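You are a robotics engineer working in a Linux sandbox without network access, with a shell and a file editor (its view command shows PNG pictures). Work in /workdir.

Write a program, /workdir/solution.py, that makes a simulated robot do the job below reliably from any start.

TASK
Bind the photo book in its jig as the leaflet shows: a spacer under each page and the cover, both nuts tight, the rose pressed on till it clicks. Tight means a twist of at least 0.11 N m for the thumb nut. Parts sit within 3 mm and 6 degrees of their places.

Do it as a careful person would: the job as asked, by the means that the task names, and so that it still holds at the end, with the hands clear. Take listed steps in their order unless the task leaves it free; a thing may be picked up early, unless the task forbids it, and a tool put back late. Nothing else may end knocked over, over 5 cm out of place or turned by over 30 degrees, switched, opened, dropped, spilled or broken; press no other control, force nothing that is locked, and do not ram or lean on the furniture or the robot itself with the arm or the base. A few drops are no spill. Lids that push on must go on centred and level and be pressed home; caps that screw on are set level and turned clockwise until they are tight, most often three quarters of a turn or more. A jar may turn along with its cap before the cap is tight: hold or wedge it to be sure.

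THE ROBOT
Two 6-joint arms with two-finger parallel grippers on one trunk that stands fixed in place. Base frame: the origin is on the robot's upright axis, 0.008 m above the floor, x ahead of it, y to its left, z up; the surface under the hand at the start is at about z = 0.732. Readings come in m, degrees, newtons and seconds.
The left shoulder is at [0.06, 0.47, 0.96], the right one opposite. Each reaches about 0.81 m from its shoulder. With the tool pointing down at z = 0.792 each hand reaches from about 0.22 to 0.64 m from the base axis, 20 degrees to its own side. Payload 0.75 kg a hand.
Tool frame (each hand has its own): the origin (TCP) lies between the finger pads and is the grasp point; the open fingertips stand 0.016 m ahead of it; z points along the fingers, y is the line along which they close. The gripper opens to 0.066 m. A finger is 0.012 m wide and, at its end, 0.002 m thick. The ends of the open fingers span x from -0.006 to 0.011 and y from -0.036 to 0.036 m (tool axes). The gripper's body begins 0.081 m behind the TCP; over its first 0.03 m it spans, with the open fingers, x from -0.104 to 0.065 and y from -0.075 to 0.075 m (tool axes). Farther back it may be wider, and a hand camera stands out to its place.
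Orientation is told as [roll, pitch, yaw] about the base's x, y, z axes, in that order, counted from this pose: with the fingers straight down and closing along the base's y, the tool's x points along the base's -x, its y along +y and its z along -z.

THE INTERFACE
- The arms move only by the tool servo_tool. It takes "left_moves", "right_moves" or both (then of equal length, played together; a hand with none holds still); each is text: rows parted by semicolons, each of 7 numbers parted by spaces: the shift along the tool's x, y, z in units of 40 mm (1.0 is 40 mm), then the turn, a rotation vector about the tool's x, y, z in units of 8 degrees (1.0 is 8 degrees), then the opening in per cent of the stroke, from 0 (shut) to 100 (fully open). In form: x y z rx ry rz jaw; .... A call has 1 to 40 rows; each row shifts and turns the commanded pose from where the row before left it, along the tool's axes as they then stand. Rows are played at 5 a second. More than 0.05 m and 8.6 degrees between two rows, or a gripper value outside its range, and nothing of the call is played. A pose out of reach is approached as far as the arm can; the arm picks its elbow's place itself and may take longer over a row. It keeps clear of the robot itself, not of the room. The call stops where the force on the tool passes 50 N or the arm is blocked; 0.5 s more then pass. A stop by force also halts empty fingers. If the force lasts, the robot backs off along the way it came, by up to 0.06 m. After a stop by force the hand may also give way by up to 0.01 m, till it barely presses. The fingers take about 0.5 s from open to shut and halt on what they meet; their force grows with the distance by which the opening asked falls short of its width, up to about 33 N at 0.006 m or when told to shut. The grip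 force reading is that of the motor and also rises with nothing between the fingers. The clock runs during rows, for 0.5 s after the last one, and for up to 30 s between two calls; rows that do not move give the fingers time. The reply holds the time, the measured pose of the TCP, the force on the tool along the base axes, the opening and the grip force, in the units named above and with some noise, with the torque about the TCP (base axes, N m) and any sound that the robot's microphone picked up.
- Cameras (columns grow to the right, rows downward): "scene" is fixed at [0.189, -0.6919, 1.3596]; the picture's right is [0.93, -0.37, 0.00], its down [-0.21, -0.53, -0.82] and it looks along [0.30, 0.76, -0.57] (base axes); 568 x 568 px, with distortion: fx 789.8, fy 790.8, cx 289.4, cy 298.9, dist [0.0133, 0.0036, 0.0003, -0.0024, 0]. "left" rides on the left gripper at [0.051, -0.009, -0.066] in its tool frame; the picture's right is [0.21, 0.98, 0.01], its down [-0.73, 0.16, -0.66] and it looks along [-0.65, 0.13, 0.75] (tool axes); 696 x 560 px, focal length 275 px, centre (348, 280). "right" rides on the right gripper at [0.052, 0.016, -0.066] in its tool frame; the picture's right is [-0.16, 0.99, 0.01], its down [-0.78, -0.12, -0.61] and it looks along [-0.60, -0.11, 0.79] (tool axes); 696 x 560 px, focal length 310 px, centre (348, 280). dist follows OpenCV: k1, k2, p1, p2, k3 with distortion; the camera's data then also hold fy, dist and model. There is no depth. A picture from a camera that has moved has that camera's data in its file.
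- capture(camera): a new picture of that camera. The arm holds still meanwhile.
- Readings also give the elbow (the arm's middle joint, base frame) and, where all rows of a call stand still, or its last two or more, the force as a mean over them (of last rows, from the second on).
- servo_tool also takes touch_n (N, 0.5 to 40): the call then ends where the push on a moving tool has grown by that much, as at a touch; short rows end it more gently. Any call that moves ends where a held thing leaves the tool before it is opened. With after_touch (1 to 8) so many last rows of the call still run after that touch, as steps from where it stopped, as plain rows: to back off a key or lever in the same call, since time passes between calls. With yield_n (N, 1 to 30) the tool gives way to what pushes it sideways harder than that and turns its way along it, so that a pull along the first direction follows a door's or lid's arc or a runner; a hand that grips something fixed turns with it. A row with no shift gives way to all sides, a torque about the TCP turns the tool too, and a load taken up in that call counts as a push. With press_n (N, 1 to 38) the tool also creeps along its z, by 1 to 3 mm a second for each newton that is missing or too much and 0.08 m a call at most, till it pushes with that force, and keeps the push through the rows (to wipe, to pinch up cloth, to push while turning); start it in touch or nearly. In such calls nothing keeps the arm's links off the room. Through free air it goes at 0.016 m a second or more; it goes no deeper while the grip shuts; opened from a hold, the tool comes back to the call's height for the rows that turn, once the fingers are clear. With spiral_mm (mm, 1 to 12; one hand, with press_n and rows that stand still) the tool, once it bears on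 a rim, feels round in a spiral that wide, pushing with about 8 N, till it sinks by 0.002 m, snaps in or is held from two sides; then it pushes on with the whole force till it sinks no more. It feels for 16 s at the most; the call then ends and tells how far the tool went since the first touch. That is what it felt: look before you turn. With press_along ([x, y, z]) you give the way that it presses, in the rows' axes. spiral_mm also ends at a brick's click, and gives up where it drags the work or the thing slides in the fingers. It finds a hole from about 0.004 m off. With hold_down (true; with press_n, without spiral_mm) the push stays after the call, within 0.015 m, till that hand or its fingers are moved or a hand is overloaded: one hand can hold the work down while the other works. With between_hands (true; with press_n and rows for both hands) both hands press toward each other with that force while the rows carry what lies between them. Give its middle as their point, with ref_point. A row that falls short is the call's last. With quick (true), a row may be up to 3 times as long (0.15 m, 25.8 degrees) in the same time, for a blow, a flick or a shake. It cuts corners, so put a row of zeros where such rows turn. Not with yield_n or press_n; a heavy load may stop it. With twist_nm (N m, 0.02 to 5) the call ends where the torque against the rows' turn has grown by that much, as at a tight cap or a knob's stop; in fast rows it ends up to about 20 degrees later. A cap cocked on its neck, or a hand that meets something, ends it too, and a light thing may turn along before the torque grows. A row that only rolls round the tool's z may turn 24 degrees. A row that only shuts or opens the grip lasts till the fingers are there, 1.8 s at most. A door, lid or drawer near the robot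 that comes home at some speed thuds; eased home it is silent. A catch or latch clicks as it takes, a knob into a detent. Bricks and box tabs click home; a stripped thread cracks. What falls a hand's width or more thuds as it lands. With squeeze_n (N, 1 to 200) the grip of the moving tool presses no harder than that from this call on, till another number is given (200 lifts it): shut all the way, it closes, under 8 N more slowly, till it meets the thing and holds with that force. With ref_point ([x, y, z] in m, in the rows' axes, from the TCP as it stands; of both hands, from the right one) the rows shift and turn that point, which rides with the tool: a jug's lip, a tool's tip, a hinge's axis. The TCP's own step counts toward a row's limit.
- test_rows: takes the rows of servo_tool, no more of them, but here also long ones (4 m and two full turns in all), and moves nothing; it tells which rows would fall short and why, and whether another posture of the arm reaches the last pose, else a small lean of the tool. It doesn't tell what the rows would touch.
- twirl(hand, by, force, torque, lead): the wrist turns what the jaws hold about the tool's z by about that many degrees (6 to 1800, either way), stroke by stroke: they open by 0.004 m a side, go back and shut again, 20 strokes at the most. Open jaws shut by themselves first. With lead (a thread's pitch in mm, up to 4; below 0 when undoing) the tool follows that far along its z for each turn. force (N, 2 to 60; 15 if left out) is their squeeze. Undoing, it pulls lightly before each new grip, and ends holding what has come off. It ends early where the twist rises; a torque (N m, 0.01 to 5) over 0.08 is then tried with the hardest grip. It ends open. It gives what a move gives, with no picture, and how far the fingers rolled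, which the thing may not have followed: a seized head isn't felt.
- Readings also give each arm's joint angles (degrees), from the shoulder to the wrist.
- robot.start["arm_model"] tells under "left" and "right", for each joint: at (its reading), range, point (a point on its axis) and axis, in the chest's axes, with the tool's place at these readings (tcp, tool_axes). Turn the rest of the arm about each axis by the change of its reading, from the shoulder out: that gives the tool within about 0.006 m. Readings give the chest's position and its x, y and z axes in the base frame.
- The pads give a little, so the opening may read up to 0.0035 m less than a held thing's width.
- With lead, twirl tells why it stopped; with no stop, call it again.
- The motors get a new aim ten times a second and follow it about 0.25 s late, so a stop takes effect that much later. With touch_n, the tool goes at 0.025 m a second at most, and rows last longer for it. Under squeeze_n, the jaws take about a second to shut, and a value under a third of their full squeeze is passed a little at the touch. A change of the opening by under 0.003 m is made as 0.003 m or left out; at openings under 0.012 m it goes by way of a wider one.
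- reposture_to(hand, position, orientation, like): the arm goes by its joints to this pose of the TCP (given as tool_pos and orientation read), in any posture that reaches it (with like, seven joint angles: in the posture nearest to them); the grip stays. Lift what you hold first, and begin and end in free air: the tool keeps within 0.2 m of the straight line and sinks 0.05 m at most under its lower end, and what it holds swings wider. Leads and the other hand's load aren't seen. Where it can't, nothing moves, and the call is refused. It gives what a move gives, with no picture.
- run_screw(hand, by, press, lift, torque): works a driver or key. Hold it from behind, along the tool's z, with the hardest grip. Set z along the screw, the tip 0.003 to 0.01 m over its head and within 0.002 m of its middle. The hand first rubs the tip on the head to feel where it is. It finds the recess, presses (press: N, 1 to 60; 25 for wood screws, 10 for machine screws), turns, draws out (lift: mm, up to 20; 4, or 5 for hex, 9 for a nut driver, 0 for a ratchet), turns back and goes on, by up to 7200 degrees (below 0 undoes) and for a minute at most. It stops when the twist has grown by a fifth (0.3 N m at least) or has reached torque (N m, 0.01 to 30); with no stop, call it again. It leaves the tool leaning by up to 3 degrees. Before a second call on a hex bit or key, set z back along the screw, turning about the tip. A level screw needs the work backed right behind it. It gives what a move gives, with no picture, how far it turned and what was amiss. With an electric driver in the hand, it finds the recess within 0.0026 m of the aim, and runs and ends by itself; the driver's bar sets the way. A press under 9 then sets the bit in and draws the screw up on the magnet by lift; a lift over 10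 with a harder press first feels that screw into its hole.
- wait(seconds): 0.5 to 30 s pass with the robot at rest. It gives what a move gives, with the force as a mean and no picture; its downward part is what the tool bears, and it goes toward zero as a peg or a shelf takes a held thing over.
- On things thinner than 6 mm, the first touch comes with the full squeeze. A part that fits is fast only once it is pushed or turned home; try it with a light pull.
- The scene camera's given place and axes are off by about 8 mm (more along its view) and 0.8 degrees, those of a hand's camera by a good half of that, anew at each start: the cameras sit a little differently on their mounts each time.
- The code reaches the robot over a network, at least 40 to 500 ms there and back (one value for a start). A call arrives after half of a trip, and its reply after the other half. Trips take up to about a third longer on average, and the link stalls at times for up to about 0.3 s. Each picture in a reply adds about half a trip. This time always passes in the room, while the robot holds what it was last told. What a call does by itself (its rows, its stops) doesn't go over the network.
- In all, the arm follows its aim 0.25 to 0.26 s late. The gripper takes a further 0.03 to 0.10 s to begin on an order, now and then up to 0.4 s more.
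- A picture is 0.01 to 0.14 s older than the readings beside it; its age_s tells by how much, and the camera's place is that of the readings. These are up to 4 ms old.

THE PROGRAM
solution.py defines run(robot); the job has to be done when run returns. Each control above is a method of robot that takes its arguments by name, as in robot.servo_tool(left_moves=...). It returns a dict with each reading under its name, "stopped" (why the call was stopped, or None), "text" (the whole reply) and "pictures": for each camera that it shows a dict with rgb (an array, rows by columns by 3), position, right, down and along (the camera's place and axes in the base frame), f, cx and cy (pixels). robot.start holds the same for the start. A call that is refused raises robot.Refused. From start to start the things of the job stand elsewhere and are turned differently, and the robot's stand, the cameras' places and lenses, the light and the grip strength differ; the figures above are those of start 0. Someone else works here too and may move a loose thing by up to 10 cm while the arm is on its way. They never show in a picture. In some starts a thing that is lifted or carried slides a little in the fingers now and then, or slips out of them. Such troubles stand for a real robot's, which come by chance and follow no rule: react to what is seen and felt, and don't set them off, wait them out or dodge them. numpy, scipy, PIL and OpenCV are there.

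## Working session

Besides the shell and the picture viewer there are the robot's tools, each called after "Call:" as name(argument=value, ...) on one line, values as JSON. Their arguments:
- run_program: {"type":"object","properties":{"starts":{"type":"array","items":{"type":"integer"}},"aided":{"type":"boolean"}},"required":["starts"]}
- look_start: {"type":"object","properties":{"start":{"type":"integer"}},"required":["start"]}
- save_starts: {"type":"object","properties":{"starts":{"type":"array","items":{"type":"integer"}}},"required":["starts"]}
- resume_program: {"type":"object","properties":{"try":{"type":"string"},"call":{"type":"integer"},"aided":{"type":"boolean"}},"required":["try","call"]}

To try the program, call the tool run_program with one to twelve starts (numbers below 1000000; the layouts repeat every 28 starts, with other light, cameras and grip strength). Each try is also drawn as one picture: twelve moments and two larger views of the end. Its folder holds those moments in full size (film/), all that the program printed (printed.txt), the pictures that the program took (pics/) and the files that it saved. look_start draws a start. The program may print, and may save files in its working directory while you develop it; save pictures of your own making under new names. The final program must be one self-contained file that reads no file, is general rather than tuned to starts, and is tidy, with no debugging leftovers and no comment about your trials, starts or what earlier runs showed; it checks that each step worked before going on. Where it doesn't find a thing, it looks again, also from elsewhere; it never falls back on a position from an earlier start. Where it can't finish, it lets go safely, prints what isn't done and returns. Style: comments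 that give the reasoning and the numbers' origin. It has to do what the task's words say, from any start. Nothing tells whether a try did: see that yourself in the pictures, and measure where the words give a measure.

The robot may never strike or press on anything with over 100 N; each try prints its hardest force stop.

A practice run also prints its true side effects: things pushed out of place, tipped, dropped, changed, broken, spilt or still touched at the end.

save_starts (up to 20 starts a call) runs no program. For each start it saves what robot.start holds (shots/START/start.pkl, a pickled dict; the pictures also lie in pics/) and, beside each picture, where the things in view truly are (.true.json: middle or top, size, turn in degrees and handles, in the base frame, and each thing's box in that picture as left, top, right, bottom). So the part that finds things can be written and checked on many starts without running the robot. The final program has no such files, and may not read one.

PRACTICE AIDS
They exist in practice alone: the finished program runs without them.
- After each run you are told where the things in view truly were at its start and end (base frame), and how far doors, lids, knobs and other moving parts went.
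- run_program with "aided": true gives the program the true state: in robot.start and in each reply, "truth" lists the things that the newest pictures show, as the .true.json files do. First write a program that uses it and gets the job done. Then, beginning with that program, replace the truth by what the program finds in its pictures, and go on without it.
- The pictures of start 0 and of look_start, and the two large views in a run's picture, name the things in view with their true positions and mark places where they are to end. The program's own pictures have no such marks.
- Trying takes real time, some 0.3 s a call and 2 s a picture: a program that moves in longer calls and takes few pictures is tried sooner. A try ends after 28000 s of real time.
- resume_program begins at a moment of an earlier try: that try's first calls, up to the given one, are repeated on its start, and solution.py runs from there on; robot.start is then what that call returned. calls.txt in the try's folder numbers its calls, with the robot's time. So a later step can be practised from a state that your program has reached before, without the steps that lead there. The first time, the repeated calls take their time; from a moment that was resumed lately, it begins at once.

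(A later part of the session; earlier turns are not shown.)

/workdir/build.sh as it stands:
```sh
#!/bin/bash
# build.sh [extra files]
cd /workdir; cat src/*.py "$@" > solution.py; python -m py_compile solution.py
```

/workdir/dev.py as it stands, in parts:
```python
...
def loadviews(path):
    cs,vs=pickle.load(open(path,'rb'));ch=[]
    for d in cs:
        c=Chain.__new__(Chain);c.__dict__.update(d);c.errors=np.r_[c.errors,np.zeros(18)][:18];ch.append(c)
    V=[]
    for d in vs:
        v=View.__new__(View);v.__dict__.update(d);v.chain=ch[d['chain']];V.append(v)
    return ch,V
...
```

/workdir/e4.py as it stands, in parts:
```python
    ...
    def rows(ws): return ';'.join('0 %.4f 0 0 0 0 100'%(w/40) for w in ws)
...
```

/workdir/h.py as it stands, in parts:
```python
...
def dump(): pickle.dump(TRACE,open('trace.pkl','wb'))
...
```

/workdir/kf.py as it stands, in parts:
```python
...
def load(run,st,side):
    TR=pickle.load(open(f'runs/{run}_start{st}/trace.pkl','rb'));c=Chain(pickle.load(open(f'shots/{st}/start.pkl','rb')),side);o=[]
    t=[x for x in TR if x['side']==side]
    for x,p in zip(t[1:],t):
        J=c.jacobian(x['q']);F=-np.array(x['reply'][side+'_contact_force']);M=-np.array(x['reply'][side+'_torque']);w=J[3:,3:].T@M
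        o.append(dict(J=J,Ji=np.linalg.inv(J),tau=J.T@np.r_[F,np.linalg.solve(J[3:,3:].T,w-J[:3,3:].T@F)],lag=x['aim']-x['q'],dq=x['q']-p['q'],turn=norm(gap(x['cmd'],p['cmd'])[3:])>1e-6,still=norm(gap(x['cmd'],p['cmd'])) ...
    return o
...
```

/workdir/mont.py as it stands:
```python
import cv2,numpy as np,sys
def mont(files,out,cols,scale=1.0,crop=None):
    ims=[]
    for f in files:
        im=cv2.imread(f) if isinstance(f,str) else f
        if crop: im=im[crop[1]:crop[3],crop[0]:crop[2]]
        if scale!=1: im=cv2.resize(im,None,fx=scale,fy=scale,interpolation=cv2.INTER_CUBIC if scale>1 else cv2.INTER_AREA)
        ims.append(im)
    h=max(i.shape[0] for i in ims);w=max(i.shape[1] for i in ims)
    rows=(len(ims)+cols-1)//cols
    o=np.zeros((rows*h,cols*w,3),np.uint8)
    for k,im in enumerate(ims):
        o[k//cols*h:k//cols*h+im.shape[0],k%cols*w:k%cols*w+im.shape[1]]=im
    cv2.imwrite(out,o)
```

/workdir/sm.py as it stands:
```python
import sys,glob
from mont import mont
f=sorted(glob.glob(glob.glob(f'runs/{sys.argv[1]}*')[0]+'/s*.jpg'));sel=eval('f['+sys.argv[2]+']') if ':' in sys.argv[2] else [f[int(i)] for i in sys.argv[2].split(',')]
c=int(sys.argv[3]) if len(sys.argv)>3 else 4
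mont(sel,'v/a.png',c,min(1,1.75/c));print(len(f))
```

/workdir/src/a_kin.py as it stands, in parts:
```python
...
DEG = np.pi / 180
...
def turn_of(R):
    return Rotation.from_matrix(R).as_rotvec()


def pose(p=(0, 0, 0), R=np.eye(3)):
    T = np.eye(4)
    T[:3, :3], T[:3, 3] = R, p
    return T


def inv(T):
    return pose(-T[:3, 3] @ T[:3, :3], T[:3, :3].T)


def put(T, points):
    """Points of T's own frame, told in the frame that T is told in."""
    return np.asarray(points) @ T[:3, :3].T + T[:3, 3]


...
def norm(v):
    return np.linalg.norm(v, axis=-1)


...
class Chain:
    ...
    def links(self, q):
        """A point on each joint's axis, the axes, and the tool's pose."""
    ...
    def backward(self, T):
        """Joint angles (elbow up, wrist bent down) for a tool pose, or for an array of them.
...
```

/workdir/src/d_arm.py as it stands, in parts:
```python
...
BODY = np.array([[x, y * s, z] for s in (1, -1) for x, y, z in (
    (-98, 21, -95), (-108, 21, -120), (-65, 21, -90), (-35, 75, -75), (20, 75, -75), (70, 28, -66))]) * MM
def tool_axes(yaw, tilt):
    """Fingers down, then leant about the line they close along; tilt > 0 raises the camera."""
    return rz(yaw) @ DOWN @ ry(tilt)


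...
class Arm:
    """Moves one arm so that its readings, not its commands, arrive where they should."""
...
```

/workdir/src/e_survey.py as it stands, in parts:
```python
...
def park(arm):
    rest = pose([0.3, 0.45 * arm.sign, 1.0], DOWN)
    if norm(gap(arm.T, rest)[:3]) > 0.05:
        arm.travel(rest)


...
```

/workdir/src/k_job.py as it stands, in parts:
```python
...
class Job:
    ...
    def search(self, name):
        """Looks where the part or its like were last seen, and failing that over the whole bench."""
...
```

Call:
run_program(starts=[2,4,7,14], aided=true)

```text
start 2: the program ran to its end; ended at 599 s after 387 calls; force stops 0; side effects: none; picture: runs/019_start2/film.png
truly, at the start (base frame, m): spacer strip middle [0.345, 0.152, 0.761], turned 8.0 degrees; book page middle [0.372, 0.276, 0.763], turned -98.0 degrees; spacer strip middle [0.349, 0.126, 0.761], turned 17.0 degrees; book page middle [0.498, -0.132, 0.763], turned -76.0 degrees; spacer strip middle [0.365, 0.074, 0.761], turned -3.0 degrees; book page middle [0.461, 0.256, 0.763], turned -114.0 degrees; spacer strip middle [0.36, 0.03, 0.761], turned -4.0 degrees; book page middle [0.341, -0.194, 0.763], turned 114.0 degrees; spacer strip middle [0.373, -0.039, 0.76], turned 8.0 degrees; book cover middle [0.421, -0.155, 0.763], turned -71.0 degrees; thumb nut middle [0.578, 0.013, 0.755], turned 68.0 degrees; thumb nut middle [0.575, -0.077, 0.755], turned 86.0 degrees; rose button middle [0.597, 0.146, 0.757], turned 83.0 degrees; board rest middle [0.422, -0.166, 0.754], turned 113.0 degrees; board rest middle [0.344, 0.043, 0.754], turned 1.0 degrees; pink mailer left inner wall middle [0.384, -0.285, 0.75], turned to -0.0 degrees (shut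 90.0, open 0.0)
truly, at the end (base frame, m): book page middle [0.494, 0.041, 0.76], turned -90.0 degrees; spacer strip middle [0.349, 0.117, 0.761], turned 17.0 degrees; book page middle [0.499, -0.13, 0.763], turned -78.0 degrees; spacer strip middle [0.514, 0.042, 0.762], turned -90.0 degrees; book page middle [0.46, 0.256, 0.763], turned -114.0 degrees; spacer strip middle [0.36, 0.021, 0.761], turned -4.0 degrees; book page middle [0.328, -0.208, 0.763], turned 118.0 degrees; spacer strip middle [0.374, -0.047, 0.76], turned 10.0 degrees; book cover middle [0.407, -0.164, 0.763], turned -68.0 degrees; thumb nut middle [0.578, 0.013, 0.755], turned 68.0 degrees; thumb nut middle [0.575, -0.077, 0.755], turned 86.0 degrees; rose button middle [0.597, 0.146, 0.757], turned 83.0 degrees; board rest middle [0.408, -0.173, 0.754], turned 115.0 degrees; lace reel middle [0.554, -0.293, 0.758], turned 70.0 degrees; pink mailer left inner wall middle [0.384, -0.285, 0.75], turned to -0.0 degrees (shut 90.0, open 0.0); book back board middle [0.494, 0.042, 0.772], turned -90.0 degrees
truly, parts that move: pink mailer left inner wall turns from 90 (shut) to 0 (open) degrees: -0 at the start, -0 to -0 on the way, -0 at the end; pink mailer front wall turns from 90 (shut) to 0 (open) degrees: 0 at the start, 0 to 0 on the way, 0 at the end; pink mailer left wall top turns from 90 (shut) to 0 (open) degrees: -0 at the start, -0 to -0 on the way, -0 at the end; pink mailer left outer wall turns from 90 (shut) to 0 (open) degrees: -0 at the start, -0 to -0 on the way, -0 at the end; pink mailer left front ear turns from 90 (shut) to 0 (open) degrees: -0 at the start, -0 to -0 on the way, -0 at the end
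pink: the book cannot be made out
pink: the book cannot be made out
blue: the book cannot be made out
blue: the book cannot be made out
blue: the book cannot be made out
blue: the book cannot be made out
blue: the book cannot be made out
blue: the book cannot be made out
blue: the book cannot be made out
blue: the book cannot be made out
gave up at 3

start 4: the program ran to its end; ended at 696 s after 418 calls; force stops 0; side effects: none; picture: runs/019_start4/film.png
truly, at the start (base frame, m): spacer strip middle [0.308, 0.045, 0.745], turned 1.0 degrees; book page middle [0.523, 0.164, 0.746], turned -97.0 degrees; spacer strip middle [0.322, 0.013, 0.745], turned 10.0 degrees; book page middle [0.323, -0.237, 0.747], turned -89.0 degrees; spacer strip middle [0.308, -0.063, 0.745], turned -2.0 degrees; book page middle [0.427, 0.182, 0.746], turned 83.0 degrees; spacer strip middle [0.313, -0.102, 0.745], turned 2.0 degrees; book page middle [0.338, 0.197, 0.746], turned -110.0 degrees; spacer strip middle [0.311, -0.144, 0.745], turned 21.0 degrees; book cover middle [0.423, -0.217, 0.747], turned 83.0 degrees; thumb nut middle [0.24, -0.212, 0.739], turned -65.0 degrees; thumb nut middle [0.502, -0.09, 0.739], turned 144.0 degrees; rose button middle [0.553, -0.118, 0.741], turned -178.0 degrees; lace reel middle [0.46, -0.388, 0.741], turned 65.0 degrees; pink mailer left inner wall middle [0.302, -0.416, 0.734], turned to -0.0 degrees (shut 90.0, open 0.0); pink mailer left wall top middle [0.312, -0.447, 0.734], turned to -0.0 degrees (shut 90.0, open 0.0)
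truly, at the end (base frame, m): spacer strip middle [0.309, 0.045, 0.745], turned 1.0 degrees; book page middle [0.436, -0.031, 0.743], turned -88.0 degrees; spacer strip middle [0.323, 0.013, 0.745], turned 10.0 degrees; book page middle [0.436, -0.031, 0.75], turned -88.0 degrees; spacer strip middle [0.455, -0.03, 0.744], turned -88.0 degrees; book page middle [0.426, 0.178, 0.746], turned 82.0 degrees; spacer strip middle [0.456, -0.03, 0.751], turned -88.0 degrees; book page middle [0.338, 0.197, 0.746], turned -110.0 degrees; spacer strip middle [0.456, -0.03, 0.738], turned -88.0 degrees; book cover middle [0.423, -0.217, 0.747], turned 83.0 degrees; thumb nut middle [0.24, -0.212, 0.739], turned -65.0 degrees; thumb nut middle [0.502, -0.09, 0.739], turned 144.0 degrees; rose button middle [0.553, -0.118, 0.741], turned -178.0 degrees; board rest middle [0.429, 0.179, 0.738], turned -102.0 degrees; rose pot middle [0.378, 0.334, 0.748], turned -55.0 degrees; dress form middle [0.337, 0.352, 0.749], turned -124.0 degrees
truly, parts that move: pink mailer left inner wall turns from 90 (shut) to 0 (open) degrees: -0 at the start, -0 to -0 on the way, -0 at the end; pink mailer left wall top turns from 90 (shut) to 0 (open) degrees: -0 at the start, -0 to -0 on the way, -0 at the end
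pink: the book cannot be made out
pink: the book cannot be made out
blue: the book cannot be made out
spacer: the right arm stopped short: out of reach
yellow: the book cannot be made out
yellow: the book cannot be made out
yellow: the book cannot be made out
yellow: the book cannot be made out
yellow: the book cannot be made out
yellow: the book cannot be made out
yellow: the book cannot be made out
yellow: the book cannot be made out
gave up at 5

start 7: the program ran to its end; ended at 460 s after 252 calls; force stops 0; side effects: none; picture: runs/019_start7/film.png
truly, at the start (base frame, m): spacer strip middle [0.306, 0.159, 0.757], turned -4.0 degrees; book page middle [0.487, 0.262, 0.757], turned 74.0 degrees; spacer strip middle [0.31, 0.102, 0.757], turned 16.0 degrees; book page middle [0.394, -0.121, 0.757], turned -70.0 degrees; spacer strip middle [0.32, 0.073, 0.757], turned 14.0 degrees; book page middle [0.478, -0.103, 0.757], turned 93.0 degrees; spacer strip middle [0.33, 0.028, 0.757], turned 12.0 degrees; book page middle [0.4, 0.261, 0.757], turned 72.0 degrees; spacer strip middle [0.328, -0.015, 0.757], turned 12.0 degrees; book cover middle [0.575, 0.253, 0.758], turned -86.0 degrees; thumb nut middle [0.416, 0.085, 0.75], turned -78.0 degrees; thumb nut middle [0.602, 0.022, 0.75], turned 170.0 degrees; rose button middle [0.47, -0.023, 0.752], turned -4.0 degrees; board rest middle [0.439, -0.113, 0.749], turned -77.0 degrees; board rest middle [0.322, 0.059, 0.75], turned 21.0 degrees; pink mailer left inner wall middle [0.281, -0.296, 0.746], turned to -0.0 degrees (shut 90.0, open 0.0)
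truly, at the end (base frame, m): spacer strip middle [0.304, 0.164, 0.757], turned -4.0 degrees; book page middle [0.49, 0.263, 0.757], turned 75.0 degrees; spacer strip middle [0.309, 0.107, 0.757], turned 16.0 degrees; book page middle [0.394, -0.121, 0.757], turned -70.0 degrees; spacer strip middle [0.319, 0.079, 0.757], turned 13.0 degrees; book page middle [0.478, -0.103, 0.757], turned 93.0 degrees; spacer strip middle [0.328, 0.033, 0.757], turned 12.0 degrees; book page middle [0.4, 0.261, 0.757], turned 72.0 degrees; spacer strip middle [0.499, 0.078, 0.751], turned 96.0 degrees; book cover middle [0.576, 0.253, 0.758], turned -86.0 degrees; thumb nut middle [0.416, 0.085, 0.75], turned -78.0 degrees; thumb nut middle [0.602, 0.022, 0.75], turned 170.0 degrees; rose button middle [0.47, -0.023, 0.752], turned -4.0 degrees; board rest middle [0.489, 0.26, 0.749], turned -91.0 degrees; rose pot middle [0.407, 0.419, 0.761], turned -144.0 degrees; book back board middle [0.48, 0.076, 0.767], turned -84.0 degrees
truly, parts that move: pink mailer left inner wall turns from 90 (shut) to 0 (open) degrees: -0 at the start, -0 to -0 on the way, -0 at the end; pink mailer left back ear turns from 90 (shut) to 0 (open) degrees: 0 at the start, 0 to 0 on the way, 0 at the end; pink mailer left outer wall turns from 90 (shut) to 0 (open) degrees: -0 at the start, -0 to -0 on the way, -0 at the end; pink mailer left wall top turns from 90 (shut) to 0 (open) degrees: -0 at the start, -0 to -0 on the way, -0 at the end
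spacer: the left arm stopped short: out of reach
pink: the book cannot be made out
pink: the book cannot be made out
pink: the book cannot be made out
pink: the book cannot be made out
pink: the book cannot be made out
pink: the book cannot be made out
pink: the book cannot be made out
pink: the book cannot be made out
gave up at 1

start 14: the program ran to its end; ended at 567 s after 347 calls; force stops 0; side effects: none; picture: runs/019_start14/film.png
truly, at the start (base frame, m): spacer strip middle [0.33, 0.115, 0.74], turned -20.0 degrees; book page middle [0.302, 0.224, 0.751], turned 81.0 degrees; spacer strip middle [0.314, 0.07, 0.749], turned -20.0 degrees; book page middle [0.423, -0.188, 0.75], turned -77.0 degrees; spacer strip middle [0.3, 0.046, 0.75], turned -33.0 degrees; book page middle [0.325, -0.207, 0.75], turned -82.0 degrees; spacer strip middle [0.278, -0.004, 0.75], turned -27.0 degrees; book page middle [0.383, 0.21, 0.751], turned -92.0 degrees; spacer strip middle [0.266, -0.064, 0.747], turned -20.0 degrees; book cover middle [0.489, 0.196, 0.752], turned -81.0 degrees; thumb nut middle [0.531, 0.129, 0.743], turned 129.0 degrees; thumb nut middle [0.534, -0.002, 0.743], turned -176.0 degrees; rose button middle [0.528, -0.04, 0.745], turned 83.0 degrees; board rest middle [0.376, -0.199, 0.742], turned -84.0 degrees; lace reel middle [0.503, -0.282, 0.746], turned 67.0 degrees; board rest middle [0.3, -0.016, 0.743], turned 12.0 degrees
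truly, at the end (base frame, m): spacer strip middle [0.33, 0.115, 0.74], turned -20.0 degrees; book page middle [0.45, 0.005, 0.748], turned -95.0 degrees; spacer strip middle [0.469, 0.003, 0.749], turned -95.0 degrees; book page middle [0.426, -0.189, 0.75], turned -78.0 degrees; book page middle [0.326, -0.207, 0.75], turned -82.0 degrees; spacer strip middle [0.284, -0.006, 0.75], turned -24.0 degrees; book page middle [0.384, 0.21, 0.751], turned -92.0 degrees; spacer strip middle [0.272, -0.065, 0.746], turned -19.0 degrees; book cover middle [0.49, 0.196, 0.752], turned -81.0 degrees; thumb nut middle [0.531, 0.129, 0.743], turned 129.0 degrees; thumb nut middle [0.534, -0.002, 0.743], turned -176.0 degrees; rose button middle [0.528, -0.04, 0.745], turned 83.0 degrees; board rest middle [0.376, -0.198, 0.742], turned -84.0 degrees; lace reel middle [0.503, -0.282, 0.746], turned 67.0 degrees; pink mailer left lid wing middle [0.347, -0.366, 0.739], turned to 0.0 degrees (shut 90.0, open 0.0); pink mailer tuck flap middle [0.457, -0.405, 0.739], turned to -0.0 degrees (shut 90.0, open 0.0)
truly, parts that move: pink mailer back wall turns from 90 (shut) to 0 (open) degrees: -0 at the start, -0 to -0 on the way, -0 at the end; pink mailer left back ear turns from 90 (shut) to 0 (open) degrees: 0 at the start, 0 to 0 on the way, 0 at the end; pink mailer left lid wing turns from 90 (shut) to 0 (open) degrees: 0 at the start, 0 to 0 on the way, 0 at the end; pink mailer tuck flap turns from 90 (shut) to 0 (open) degrees: -0 at the start, -0 to -0 on the way, -0 at the end
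spacer: the right arm stopped short: out of reach
pink: the book cannot be made out
spacer: the fingers did not get down beside the part
spacer: the right arm stopped short: out of reach
blue: the book cannot be made out
blue: the book cannot be made out
blue: the book cannot be made out
blue: the book cannot be made out
blue: the book cannot be made out
blue: the book cannot be made out
blue: the book cannot be made out
blue: the book cannot be made out
gave up at 3
```

```bash
cd /workdir && head -48 runs/019_start2/log.txt | tr -s ' '; grep -h "book \[" runs/019_start{2,4}/log.txt | tr -s ' ' | head -24; python sm.py 019_start2 $(grep "book \[" runs/019_start2/log.txt | awk '{print $1}' | head -7 | sed -n '1p;2p;5p;6p' | paste -sd,) 2
```

```text
 0 start 2
 0 spacer left cost 0.0 [343.47 153.2 762.28] tilt 20 u -14 t 18.9
 0 see spacer True [ 0.21 -0.29 -0.23 0.06 0.48 0. ] q0.95
 1 see spacer False [ 0.03 -0.61 -0.83 0.12 0.27 -0.01] q0.95
 1 see spacer True [-0.08 0.15 0.15 0.15 -0.25 -0.02] q0.92
 2 see spacer False [ 0.21 0.11 -0.15 -0.1 -0.23 -0.01] q0.95
 2 home 3 [-0.74 -0. -1.14 0.37 0.13 -0.02]
 2 home 1 [ 0.12 0.29 -0.02 -0.35 -0.73 0.01]
 2 shut op 14.3 gf 33.0 F [0.6, -3.7, 4.7] M [0.29, 0.05, 0.2]
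 2 hold [-0.01 0.03 0.16 -0.15 -0.15 -0.03] q0.88 op14.3
 3 hold [-0.08 0.02 0.01 -0.02 -0.1 -0.11] q0.87 op14.3
 4 book [ 0.22 0.04 0.04 -0.01 -0.05 -0.02] q0.97 [0.22 0.01 0.04] q0.97 0.96
 5 hold [ 0. 0.03 0.01 -0.07 -0.37 -0.02] q0.89 op14.3
 6 home 6 [ 0.05 -0.37 -0.2 0.27 -0.08 -0.2 ]
 6 in 2.5 [-0.03 -0.07 -2.09 0.38 0.11 -0.16]
 6 in 5.5 [ 0.48 -0.56 -5.7 0.48 0.11 -0.15]
 6 hold [-0.02 0.29 0.11 -0.56 -0.22 -0.01] q0.86 op14.3
 7 lower [ 1.3 -0.21 29.55 -0.38 -0.59 -0.15]
 7 lower [ 0.92 -0.42 22.46 -0.17 -0.31 -0.14]
 7 lower [ 0.62 0.03 15.14 -0.47 -0.69 -0.05]
 7 lower [ 0.76 -0.06 7.33 -0.46 -0.7 0.08]
 7 lower [ 0.81 -0.25 2.25 -0.56 -0.7 -0.1 ]
 7 lower [ 0.9 -0.36 1.87 -0.56 -0.51 -0.08]
 7 lower [ 0.18 0.22 1.97 -0.35 -0.23 0.22]
 7 lower [ 0.69 -0.67 1.77 -0.45 -0.32 0.15]
 7 seated [-0.14 -0.97 1.63 -0.1 -0.1 0.15] q0.86
 8 pink left cost 0.0 [369.94 276.95 762.33] tilt 20 u -14 t 98.5
 8 see pink True [ 0.71 -0.25 0.25 -0. -0.32 -0.02] q0.95
 9 see pink True [-0. 0.08 -0.11 0.06 -0.04 -0. ] q0.95
 10 home 1 [ 0.32 -0.05 -0.68 -0.39 -0.08 0.15]
 10 home 6 [-0.43 -0.53 0.64 0.24 1.26 -0.06]
 10 shut op 55.1 gf 33.3 F [6.0, -1.8, -1.6] M [0.04, 0.24, -0.15]
 10 hold [ 0. 0.09 -0.24 0.05 -0.01 0.12] q0.96 op55.1
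 11 hold [ 0.02 0.01 0.03 0.03 0.08 -0. ] q0.93 op55.1
 12 book [ 0.34 -0.45 -0.05 0.01 -0. -0.04] q0.44 [ 0.34 -0.45 -0.04] q0.90 0.28
 13 TROUBLE the book cannot be made out
 13 hold [-0.01 0.01 -0.03 -0.02 -0.03 -0.01] q0.96 op55.1
 14 lower [ 0.04 -0.04 3.81 -0.31 -0.3 -0.17]
 14 lower [ 0.19 0.18 0.42 -0.38 -0.2 -0.09]
 14 see pink True [ 0.37 -1.2 0.81 0.1 0.06 -0.09] q0.94
 15 pink left cost 0.5 [370.8 276.46 762.57] tilt 15 u -24 t 137.8
 15 see pink True [-0.19 0.14 -0.18 0. -0.02 -0.01] q0.94
 16 see pink True [-0.02 -0.14 0.2 -0.04 0.08 0.02] q0.94
 17 home 1 [-0.86 -0.31 0.67 -0.01 0.11 -0.11]
 17 nohome [-0.49 -0.44 0.76 -0.01 0. -0.36]
 17 shut op 55.1 gf 32.8 F [-1.8, -0.7, 0.7] M [-0.02, -0.15, 0.04]
 17 hold [ 0.27 0.04 -0.09 0.01 0.01 0.2 ] q0.96 op55.1
 18 hold [-0. 0.01 -0. -0. -0.02 0.02] q0.93 op55.1
 4 book [ 0.22 0.04 0.04 -0.01 -0.05 -0.02] q0.97 [0.22 0.01 0.04] q0.97 0.96
 12 book [ 0.34 -0.45 -0.05 0.01 -0. -0.04] q0.44 [ 0.34 -0.45 -0.04] q0.90 0.28
 19 book [ 0.22 -0.51 -0.01 0. 0. -0.08] q0.22 [ 0.22 -0.51 -0.08] q0.94 0.32
 26 book [ 0.53 -0.31 0.01 0. -0. -0.05] q0.61 [ 0.5 -0.3 -0.1] q0.87 0.39
 34 book [ 0.77 -0.62 0.45 -0.01 -0.01 0.13] q0.82 [ 0.58 -0.23 0.47] q0.84 0.86
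 42 book [-0.01 -0.47 0.97 -0.02 -0.01 -0.3 ] q0.90 [-0.36 -0.17 0.02] q0.88 0.88
 50 book [0. 0. 0. 0. 0. 0.] q0.00 [-0. 0. 0.] q0.00 0.01
 57 book [0. 0. 0. 0. 0. 0.] q0.00 [-0. 0. 0.] q0.00 0.01
 64 book [0. 0. 0. 0. 0. 0.] q0.00 [-0. 0. 0.] q0.00 0.01
 71 book [0. 0. 0. 0. 0. 0.] q0.00 [ 0.03 0.02 -0.03] q0.00 0.02
 78 book [0. 0. 0. 0. 0. 0.] q0.00 [-0. 0. 0.] q0.00 0.01
 85 book [0. 0. 0. 0. 0. 0.] q0.00 [ 0.12 -0.03 -0.15] q0.13 0.07
 92 book [0. 0. 0. 0. 0. 0.] q0.00 [-0.16 0.03 0.19] q0.08 0.05
 99 book [0. 0. 0. 0. 0. 0.] q0.00 [-0. 0. 0.] q0.00 0.01
 4 book [ 0.17 0.02 0.41 0.04 -0.01 -0.12] q0.95 [ 0.17 0.01 -0.14] q0.97 1.25
 12 book [-0.37 -0.45 0.21 -0.02 0.01 -0.26] q0.32 [-0.34 -0.4 -0.26] q0.72 0.27
 19 book [-0.09 -0.17 0.01 0. -0. 0. ] q0.18 [-0.09 -0.17 0. ] q0.80 0.30
 26 book [-0.33 -0.53 -0.08 0.01 0. 0.08] q0.54 [-0.33 -0.54 0.07] q0.86 0.27
 34 book [ 0.07 0.33 -0.02 0.01 -0. -0.34] q0.92 [-0.06 0.63 -0.18] q0.92 1.10
 42 book [-0.69 -1.31 -0. 0. 0. 0.13] q0.35 [-0.5 -1.22 0.39] q0.22 0.09
 49 book [-0.91 -1.28 -0.03 -0. 0. 0.17] q0.65 [-0.73 -1.17 0.43] q0.23 0.10
 59 book [ 0.21 -0.03 0.16 0.01 -0. -0.05] q0.90 [ 0.54 0.34 -0.24] q0.77 0.99
 67 book [-0.27 -0.14 -0. 0. -0. 0. ] q0.10 [-0.16 -0.12 -0.12] q0.27 0.11
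 74 book [ 0.02 0. -0.02 0. -0. 0.01] q0.10 [ 0.18 0.29 -0.01] q0.34 0.12
102
```

View /workdir/v/a.png

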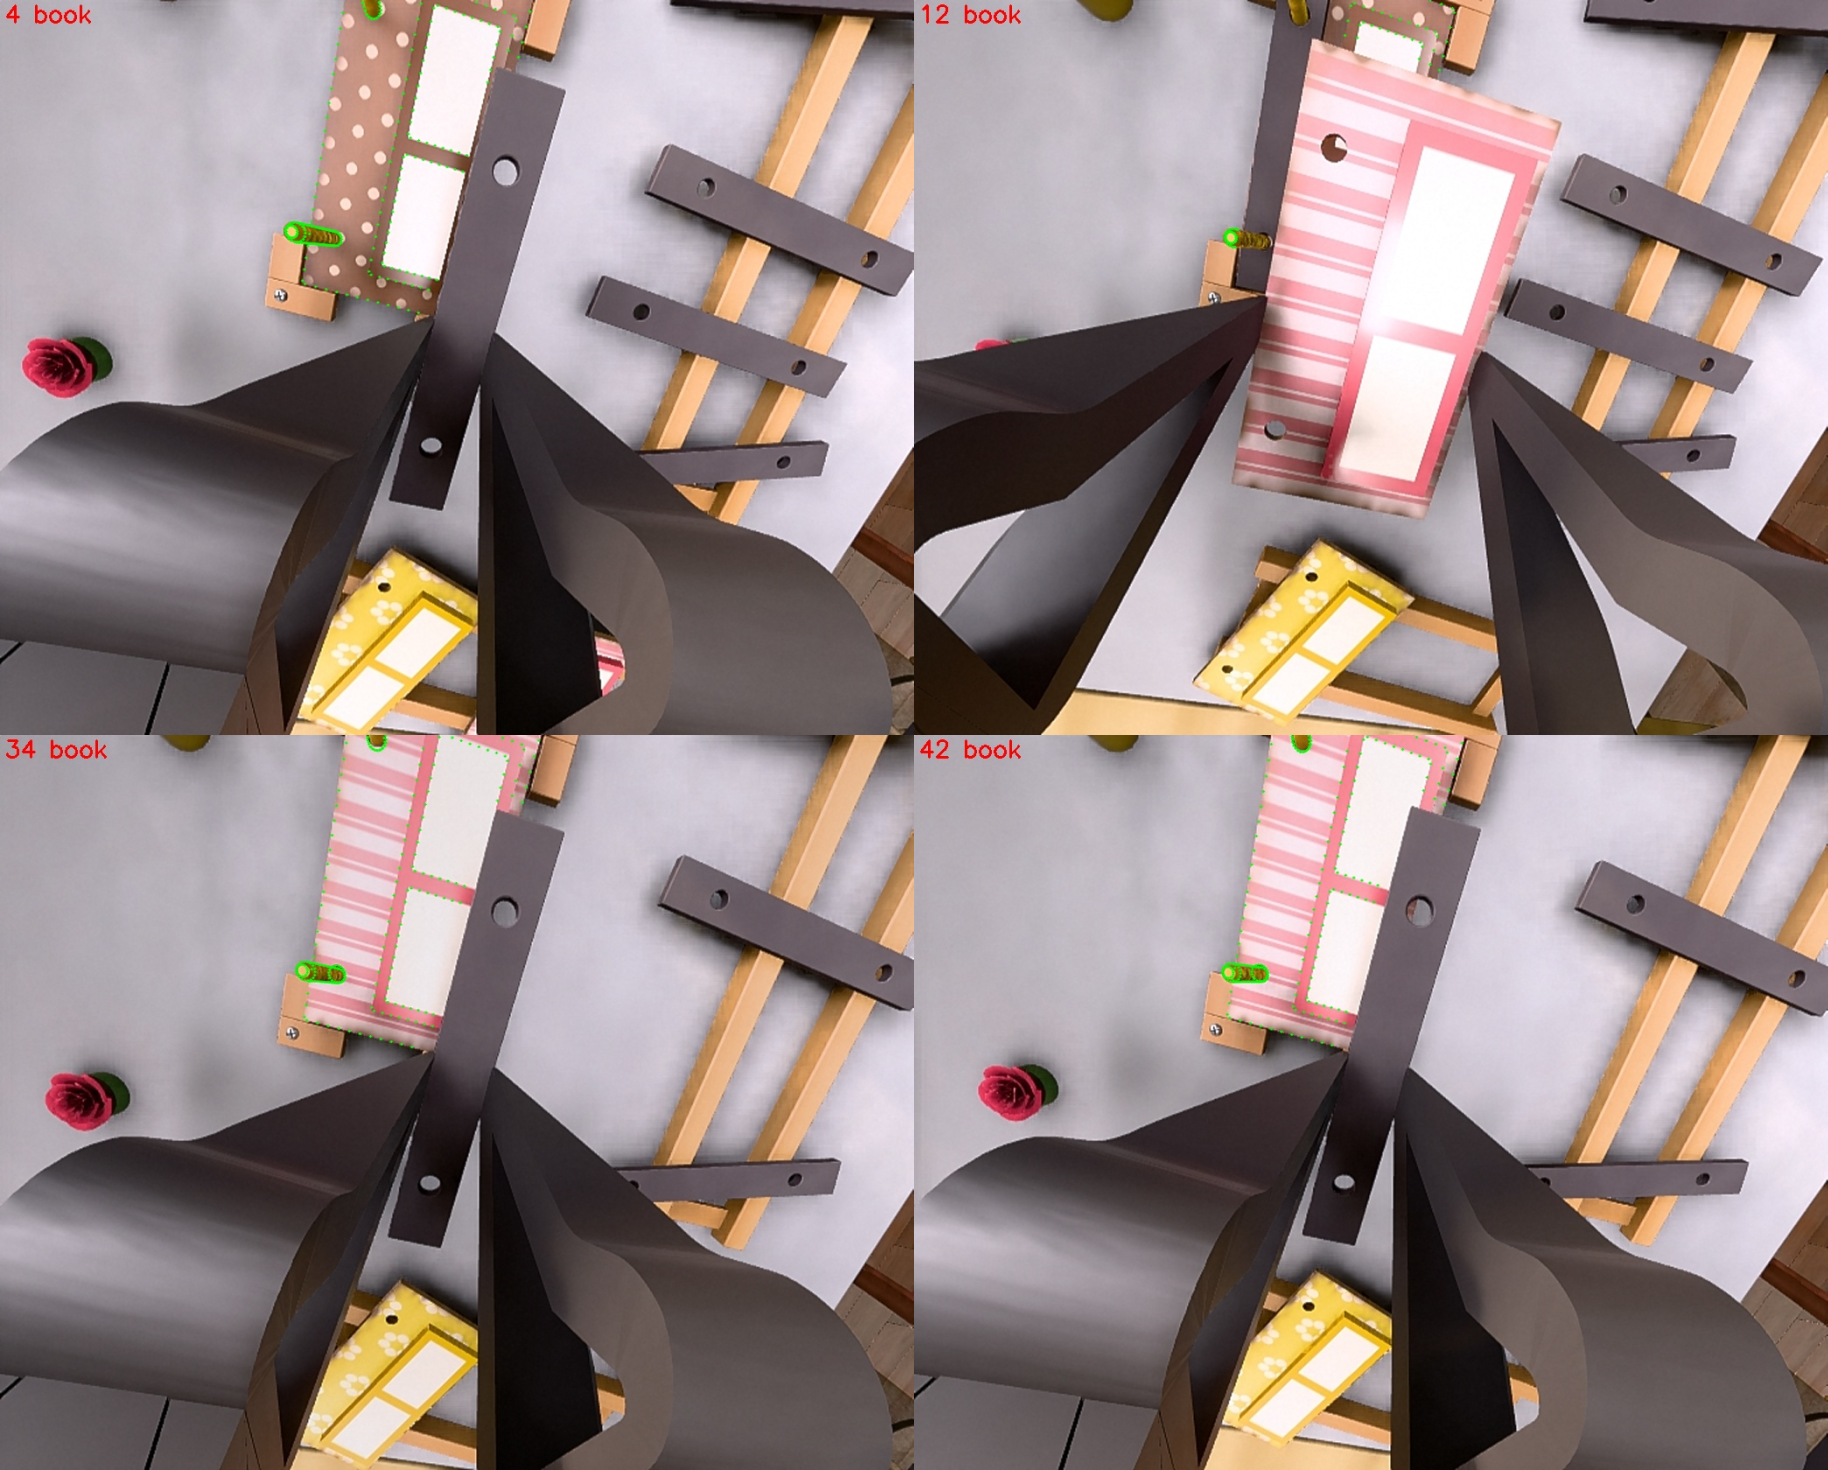

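```bash
cd /workdir && grep -h "seated\|MISSED" runs/019_start*/log.txt | tr -s ' '; sed -n '/^ 30 /,/^ 38 /p' runs/019_start2/log.txt | tr -s ' '| head -40; grep -h -B3 "out of reach" runs/019_start*/log.txt | tr -s ' ' | cut -c1-100; python - <<'E'
import pickle,numpy as np
for i in(4,7,14):
    for t in pickle.load(open(f'/workdir/runs/019_start{i}/trace.pkl','rb')):
        x=t['reply']['text']
        if 'out of reach' in x: print(i,t['n'],np.degrees(t['aim']).round(),[l for l in x.split('\n') if 'reach' in l])
E
```

```text
 9 seated [ 0.28 -0.18 0.56 -0.55 -0.19 0.23] q0.75
 24 seated [-0.58 1.74 -0.26 -0.46 0.19 -0.2 ] q0.91
 35 seated [-0.1 -0.03 -1.45 0.28 0.05 0.51] q0.85
 7 seated [-0.14 -0.97 1.63 -0.1 -0.1 0.15] q0.86
 29 seated [ 0.56 -0.63 1.3 -1.41 -0.41 -0.02] q0.94
 37 MISSED
 39 MISSED
 41 MISSED
 45 seated [-1.76 0.18 -0.62 -2.11 -1.89 -0.38] q0.92
 7 seated [-0.87 -0.02 0.24 0.21 0.5 -0.07] q0.91
 29 seated [-0.04 0.8 -0.2 0.03 0.05 -0.3 ] q0.91
 37 seated [-0.84 -0.69 -0.75 0.19 0.65 0.16] q0.94
 52 seated [-0.04 -0.05 0.14 0.43 0.1 -0.07] q0.91
 62 seated [-0.35 -0.47 -0.73 0.23 0.34 0.15] q0.94
 9 MISSED
 11 seated [-0.15 -0.26 1.09 -0.78 -0.3 0.51] q0.77
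 30 spacer left cost 0.0 [364.39 74.71 762.37] tilt 20 u 14 t 214.8
 30 see spacer True [-0. 1.01 -0.34 0.18 0.36 0.12] q0.94
 31 see spacer False [ 0.16 0.74 -0.54 0.03 0.61 -0.05] q0.95
 31 see spacer True [-0.02 -0.12 0.1 -0.1 0.39 -0.07] q0.95
 32 see spacer False [-0.01 -0.41 -0.3 -0.18 0.13 -0.22] q0.91
 32 home 1 [-0.77 -1.24 -0.04 0.64 -0.45 0.55]
 32 home 1 [ 1.35 1.32 0.28 -0.14 -1.04 0.43]
 32 shut op 14.3 gf 33.1 F [1.4, -3.2, 5.8] M [0.32, 0.08, 0.2]
 32 hold [-0.07 -0. 0.15 -0.1 -0.76 0.01] q0.96 op14.3
 33 hold [-0.04 -0.02 -0.01 -0.02 0.02 -0.02] q0.92 op14.3
 34 book [ 0.77 -0.62 0.45 -0.01 -0.01 0.13] q0.82 [ 0.58 -0.23 0.47] q0.84 0.86
 35 hold [ 0.02 -0.04 -0.01 0.1 -0.01 0.02] q0.92 op14.3
 36 home 9 [ 0.05 -0.23 -0.92 0.51 0.32 0.31]
 36 in 2.5 [ 0.33 0.01 -3.13 0.11 0.03 0.46]
 36 in 5.5 [ 0.53 -0.09 -3.13 0.11 -0.07 0.29]
 36 in 7 [ 0.73 -0.08 -3.24 0.11 -0.16 0.33]
 36 in 7 [ 0.83 -0.18 -3.24 0.11 -0.16 0.33]
 36 hold [-0.04 0.09 0.35 -2.52 -0.09 -0.02] q0.89 op14.3
 37 MISSED
 37 hold [ 0.03 0.02 0.02 -0.07 -0.06 -0.01] q0.94 op14.3
 38 home 3 [ 0.22 -0.35 0.47 -0.07 -0.29 -0.03]
 0 spacer right cost 0.0 [276.99 -3.88 750.65] tilt 20 u 14 t 35.5
 0 see spacer True [ 0.78 -0.43 -0.4 0.29 0.59 0.01] q0.91
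 1 see spacer True [-0.11 -0.26 -0. 0.01 0.14 0.04] q0.92
 2 TROUBLE the right arm stopped short: out of reach
--
 27 TROUBLE the fingers did not get down beside the part
 27 spacer right cost 0.0 [264.56 -64.11 748.24] tilt 20 u 14 t 110.1
 27 see spacer True [ 3.78 -5.24 -1.03 2.61 2.29 -2.64] q0.92
 28 TROUBLE the right arm stopped short: out of reach
--
 54 see spacer False [-0.02 0.34 0.04 -0.29 0.47 -0.04] q0.96
 54 see spacer True [-0.16 -0.23 -0.07 0.26 0.03 -0. ] q0.97
 55 see spacer False [-0.05 -0.26 0.02 -0.31 0.34 -0.04] q0.93
 55 TROUBLE the right arm stopped short: out of reach
--
 0 spacer left cost 0.0 [302.59 161.77 757.02] tilt 20 u 14 t 17.6
 0 see spacer True [ 0.1 -0.2 0.28 -0.11 0.32 0.06] q0.94
 1 see spacer True [-0.06 -0.01 -0.19 -0.11 0.15 -0.04] q0.92
 2 TROUBLE the left arm stopped short: out of reach
4 2 [ 73.  52.  64. -24.  60. -96.] ["right hand out of reach, approached as far as the arm can: row 1 (row 1: the arm would meet the robot's body; short by 0.015 m and 0.0 degrees)"]
7 2 [-62.  22. 123.  36.  27.  93.] ["left hand out of reach, approached as far as the arm can: row 1 (row 1: the arm would meet the robot's body; short by 0.009 m and 0.0 degrees)"]
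14 2 [ 74.  48.  72. -22.  66. -71.] ["right hand out of reach, approached as far as the arm can: row 1 (row 1: the arm would meet the robot's body; short by 0.009 m and 0.0 degrees)"]
14 10 [ 77.  33. 100. -38.  50. -58.] ["right hand out of reach, approached as far as the arm can: row 4 (row 4: the arm would meet the robot's body; short by 0.005 m and 0.0 degrees)"]
```

```bash
cd /workdir && cat > e9.py <<'E'
import re
def run(robot):
    arms=[Arm(robot,'right'),Arm(robot,'left')]
    for a in arms[::-1]: park(a)
    a=arms[0];O=[]
    for z in(.755,.82):
      for y in(-.35,-.25,-.15,-.05,.05):
        for tilt in(0,20,35):
          for yaw in(0,60,120,180,-120,-60):
            R=tool_axes(yaw*DEG,tilt*DEG);cur=a.command;rows=[];xs=np.arange(.42,.14,-.01)
            for x in xs:
                T=pose([x,y,z],R);m=inv(cur)@T;cur=T;rows.append(' '.join('%.4f'%n for n in[*m[:3,3]/.04,*turn_of(m[:3,:3])/DEG/8,100]))
            try: t=robot.test_rows(right_moves=';'.join(rows))['text']
            except robot.Refused as e: t='REF '+str(e)
            O.append((z,y,tilt,yaw,t,[a.chain.backward(pose([x,y,z],R)) for x in xs]))
    pickle.dump(O,open('o.pkl','wb'))
E
./build.sh h.py e9.py
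```

```text
(no output)
```

Call:
run_program(starts=[4], aided=true)

```text
start 4: the program ran to its end; ended at 17 s after 182 calls; force stops 0; side effects: none; picture: runs/020_start4/film.png
truly, at the start (base frame, m): spacer strip middle [0.308, 0.045, 0.745], turned 1.0 degrees; book page middle [0.523, 0.164, 0.746], turned -97.0 degrees; spacer strip middle [0.322, 0.013, 0.745], turned 10.0 degrees; book page middle [0.323, -0.237, 0.747], turned -89.0 degrees; spacer strip middle [0.308, -0.063, 0.745], turned -2.0 degrees; book page middle [0.427, 0.182, 0.746], turned 83.0 degrees; spacer strip middle [0.313, -0.102, 0.745], turned 2.0 degrees; book page middle [0.338, 0.197, 0.746], turned -110.0 degrees; spacer strip middle [0.311, -0.144, 0.745], turned 21.0 degrees; book cover middle [0.423, -0.217, 0.747], turned 83.0 degrees; thumb nut middle [0.24, -0.212, 0.739], turned -65.0 degrees; thumb nut middle [0.502, -0.09, 0.739], turned 144.0 degrees; rose button middle [0.553, -0.118, 0.741], turned -178.0 degrees; lace reel middle [0.46, -0.388, 0.741], turned 65.0 degrees; pink mailer left inner wall middle [0.302, -0.416, 0.734], turned to -0.0 degrees (shut 90.0, open 0.0); pink mailer left wall top middle [0.312, -0.447, 0.734], turned to -0.0 degrees (shut 90.0, open 0.0)
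truly, at the end (base frame, m): spacer strip middle [0.308, 0.045, 0.745], turned 1.0 degrees; book page middle [0.523, 0.164, 0.746], turned -97.0 degrees; spacer strip middle [0.322, 0.013, 0.745], turned 10.0 degrees; book page middle [0.323, -0.237, 0.747], turned -89.0 degrees; spacer strip middle [0.308, -0.063, 0.745], turned -2.0 degrees; book page middle [0.427, 0.182, 0.746], turned 83.0 degrees; spacer strip middle [0.313, -0.102, 0.745], turned 2.0 degrees; book page middle [0.338, 0.197, 0.746], turned -110.0 degrees; spacer strip middle [0.311, -0.144, 0.745], turned 21.0 degrees; book cover middle [0.423, -0.217, 0.747], turned 83.0 degrees; thumb nut middle [0.24, -0.212, 0.739], turned -65.0 degrees; thumb nut middle [0.502, -0.09, 0.739], turned 144.0 degrees; rose button middle [0.553, -0.118, 0.741], turned -178.0 degrees; chimney middle [0.363, 0.391, 0.748], turned -114.0 degrees; shop counter middle [0.277, 0.362, 0.748], turned -70.0 degrees; pink mailer left wall top middle [0.312, -0.447, 0.734], turned to -0.0 degrees (shut 90.0, open 0.0)
truly, parts that move: pink mailer left inner wall turns from 90 (shut) to 0 (open) degrees: -0 at the start, -0 to -0 on the way, -0 at the end; pink mailer left wall top turns from 90 (shut) to 0 (open) degrees: -0 at the start, -0 to -0 on the way, -0 at the end
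```

```bash
cd /workdir && python - <<'E'
import pickle,re,numpy as np
O=pickle.load(open('runs/020_start4/o.pkl','rb'))
print(O[39][4][:600]);print(O[63][4][:600])
E
```

```text
right hand would fall short: row 24, 25, 26, 27, 28 (row 24: the arm would meet the robot's body; short by 0.011 m and 0.0 degrees; no clear posture reaches the last pose from here)
right hand would fall short: row 12, 13, 14, 15, 16, 17, 18, 19, 20, 21, 22, 23, 24, 25, 26, 27, 28 (row 12: the arm would meet the robot's body; short by 0.011 m and 0.0 degrees; no clear posture reaches the last pose from here)
```

```bash
cd /workdir && cat > t.py <<'E'
from dev import *
import re
O=pickle.load(open('runs/020_start4/o.pkl','rb'));ch,V=loadviews('cal/4.pkl');c=ch[0];last=None
for z,y,tilt,yaw,t,Q in O:
    if (z,y,tilt)!=last: print('\n',z,y,tilt,end=': ');last=z,y,tilt
    m=re.search(r'\(row (\d+): ([^;]*)',t)
    if not m: print(' -',end=' |');continue
    rows=[int(x) for x in re.search(r'short: row ([\d, ]*)',t)[1].split(',')]
    r=28
    while r-1 in rows: r-=1
    if 28 not in rows or r==1: print(' ?',m[2][-8:],end=' |');continue
    P,_,T=c.links(Q[r-1]);b=put(T,BODY);k=norm(b[:,:2]).argmin()
    print(' t%.0f b%.0f,%.0f w%.0f'%(T[0,3]*100,b[k,0]*100,b[k,1]*100,P[3,0]*100),'' if 'body' in m[2] else '*',end=' |')
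E
python t.py
```

```text
 0.755 -0.35 0:  t23 b21,-28 w23  | t24 b19,-28 w24  | t24 b17,-27 w24  | t20 b16,-28 w20  | t24 b19,-30 w24  | t24 b18,-30 w24  |
 0.755 -0.35 20:  t18 b19,-28 w25  | t23 b19,-26 w26  | t26 b17,-24 w23  | t31 b17,-33 w24  | t26 b19,-32 w23  | t23 b18,-33 w26  |
 0.755 -0.35 35:  t17 b20,-28 w28  | t22 b19,-25 w28  | t27 b17,-22 w21  | t33 b17,-33 w22  | t27 b19,-34 w21  | t22 b19,-35 w28  |
 0.755 -0.25 0:  t23 b21,-18 w23  | t24 b19,-18 w24  | t24 b17,-17 w24  | t19 b15,-18 w19  | t24 b19,-20 w24  | t24 b18,-20 w24  |
 0.755 -0.25 20:  t18 b19,-18 w25  | t23 b19,-16 w26  | t26 b17,-14 w23  | t31 b17,-23 w24  | t26 b19,-22 w23  | t23 b18,-23 w26  |
 0.755 -0.25 35:  t17 b20,-18 w28  | t22 b19,-15 w28  | t27 b17,-12 w21  | t33 b17,-23 w22  | t27 b19,-24 w21  | t22 b19,-25 w28  |
 0.755 -0.15 0:  t23 b16,-12 w23  | t24 b19,-8 w24  | t24 b17,-7 w24  | t19 b8,-13 w19  | t26 b21,-10 w26 * | t24 b18,-10 w24  |
 0.755 -0.15 20:  t18 b14,-12 w25  | t23 b17,-11 w26  | t26 b17,-4 w23  | t31 b17,-13 w24  | t26 b19,-12 w23  | t23 b18,-13 w26  |
 0.755 -0.15 35:  t17 b15,-12 w28  | t22 b17,-9 w28 * | t27 b17,-2 w21  | t33 b17,-13 w22  | t27 b19,-14 w21  | t22 b19,-15 w28  |
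 0.755 -0.05 0:  t23 b16,-2 w23  | t24 b17,-3 w24  | t24 b16,-6 w24  | t19 b8,-3 w19  | t33 b25,-4 w33 * | t24 b17,-7 w24  |
 0.755 -0.05 20:  t18 b14,-2 w25 * | t23 b17,-1 w26 * | t26 b17,-4 w23  | t31 b17,-3 w24  | t30 b21,-6 w27 * | t23 b18,-3 w26  |
 0.755 -0.05 35:  t17 b15,-2 w28 * | t22 b17,1 w28 * | t27 b17,-3 w21 * | t33 b17,-3 w22  | t28 b18,-7 w22 * | t22 b19,-5 w28  |
 0.755 0.05 0:  t23 b16,2 w23 * | t24 b17,7 w24 * | t24 b16,4 w24 * | t19 b8,3 w19 * | ? houlder) | t24 b17,3 w24 * |
 0.755 0.05 20:  t18 b14,2 w25 * | ? houlder) | ? houlder) | t31 b17,3 w24  | t37 b28,4 w34 * | t23 b17,1 w26 * |
 0.755 0.05 35:  t17 b15,2 w28 * | ? houlder) | ? houlder) | t33 b17,3 w22  | t35 b25,3 w29 * | t22 b17,-1 w28 * |
 0.82 -0.35 0:  t18 b16,-28 w18  | t21 b16,-28 w21  | t21 b14,-27 w21  | t18 b14,-28 w18  | t21 b16,-30 w21  | t21 b15,-30 w21  |
 0.82 -0.35 20:  t18 b19,-27 w25  | t21 b17,-26 w24  | t22 b13,-24 w19  | t21 b15,-28 w14  | t24 b17,-32 w21  | t21 b16,-33 w24  |
 0.82 -0.35 35:  t18 b21,-28 w29  | t21 b18,-25 w27  | t23 b13,-22 w17  | t25 b18,-28 w14  | t26 b18,-34 w20  | t21 b18,-35 w27  |
 0.82 -0.25 0:  t18 b16,-18 w18  | t21 b16,-18 w21  | t21 b14,-17 w21  | t18 b14,-18 w18  | t21 b16,-20 w21  | t21 b15,-20 w21  |
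 0.82 -0.25 20:  t18 b19,-18 w25  | t21 b17,-16 w24  | t22 b13,-14 w19  | t19 b13,-18 w12  | t22 b15,-22 w19  | t21 b16,-23 w24  |
 0.82 -0.25 35:  t18 b21,-17 w29  | t21 b18,-15 w27  | t23 b13,-12 w17  | t20 b13,-18 w9  | t23 b15,-24 w17  | t21 b18,-25 w27  |
 0.82 -0.15 0:  t18 b11,-12 w18  | t21 b16,-8 w21  | t21 b14,-7 w21  | t18 b7,-13 w18  | t26 b21,-10 w26 * | t21 b15,-10 w21  |
 0.82 -0.15 20:  t18 b14,-12 w25  | t21 b15,-11 w24  | t22 b13,-4 w19  | t19 b5,-13 w12  | t24 b17,-12 w21 * | t21 b16,-13 w24  |
 0.82 -0.15 35:  t18 b16,-12 w29  | t21 b16,-9 w27  | t23 b13,-2 w17  | t20 b4,-13 w9  | t23 b15,-14 w17 * | t21 b18,-15 w27  |
 0.82 -0.05 0:  t18 b11,-2 w18  | t21 b14,-3 w21  | t21 b13,-6 w21  | t18 b7,-3 w18  | t33 b25,-4 w33 * | t21 b15,-0 w21  |
 0.82 -0.05 20:  t18 b14,-2 w25  | t21 b15,-1 w24 * | t22 b13,-4 w19  | t19 b5,-3 w12  | t31 b22,-6 w28 * | t21 b16,-3 w24  |
 0.82 -0.05 35:  t18 b16,-2 w29 * | t21 b16,1 w27 * | t23 b13,-3 w17  | t20 b4,-3 w9  | t29 b19,-7 w23 * | t21 b18,-5 w27  |
 0.82 0.05 0:  t18 b11,2 w18 * | t21 b15,0 w21 * | t21 b13,4 w21 * | t18 b7,3 w18 * | ? houlder) | t21 b14,3 w21 * |
 0.82 0.05 20:  t18 b14,2 w25 * | ? houlder) | t22 b13,6 w19 * | t18 b4,3 w11  | t38 b29,4 w35 * | t21 b15,1 w24 * |
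 0.82 0.05 35:  t18 b16,2 w29 * | ? houlder) | ? houlder) | t20 b4,3 w9  | t36 b26,3 w30 * | t21 b16,-1 w27  |
```

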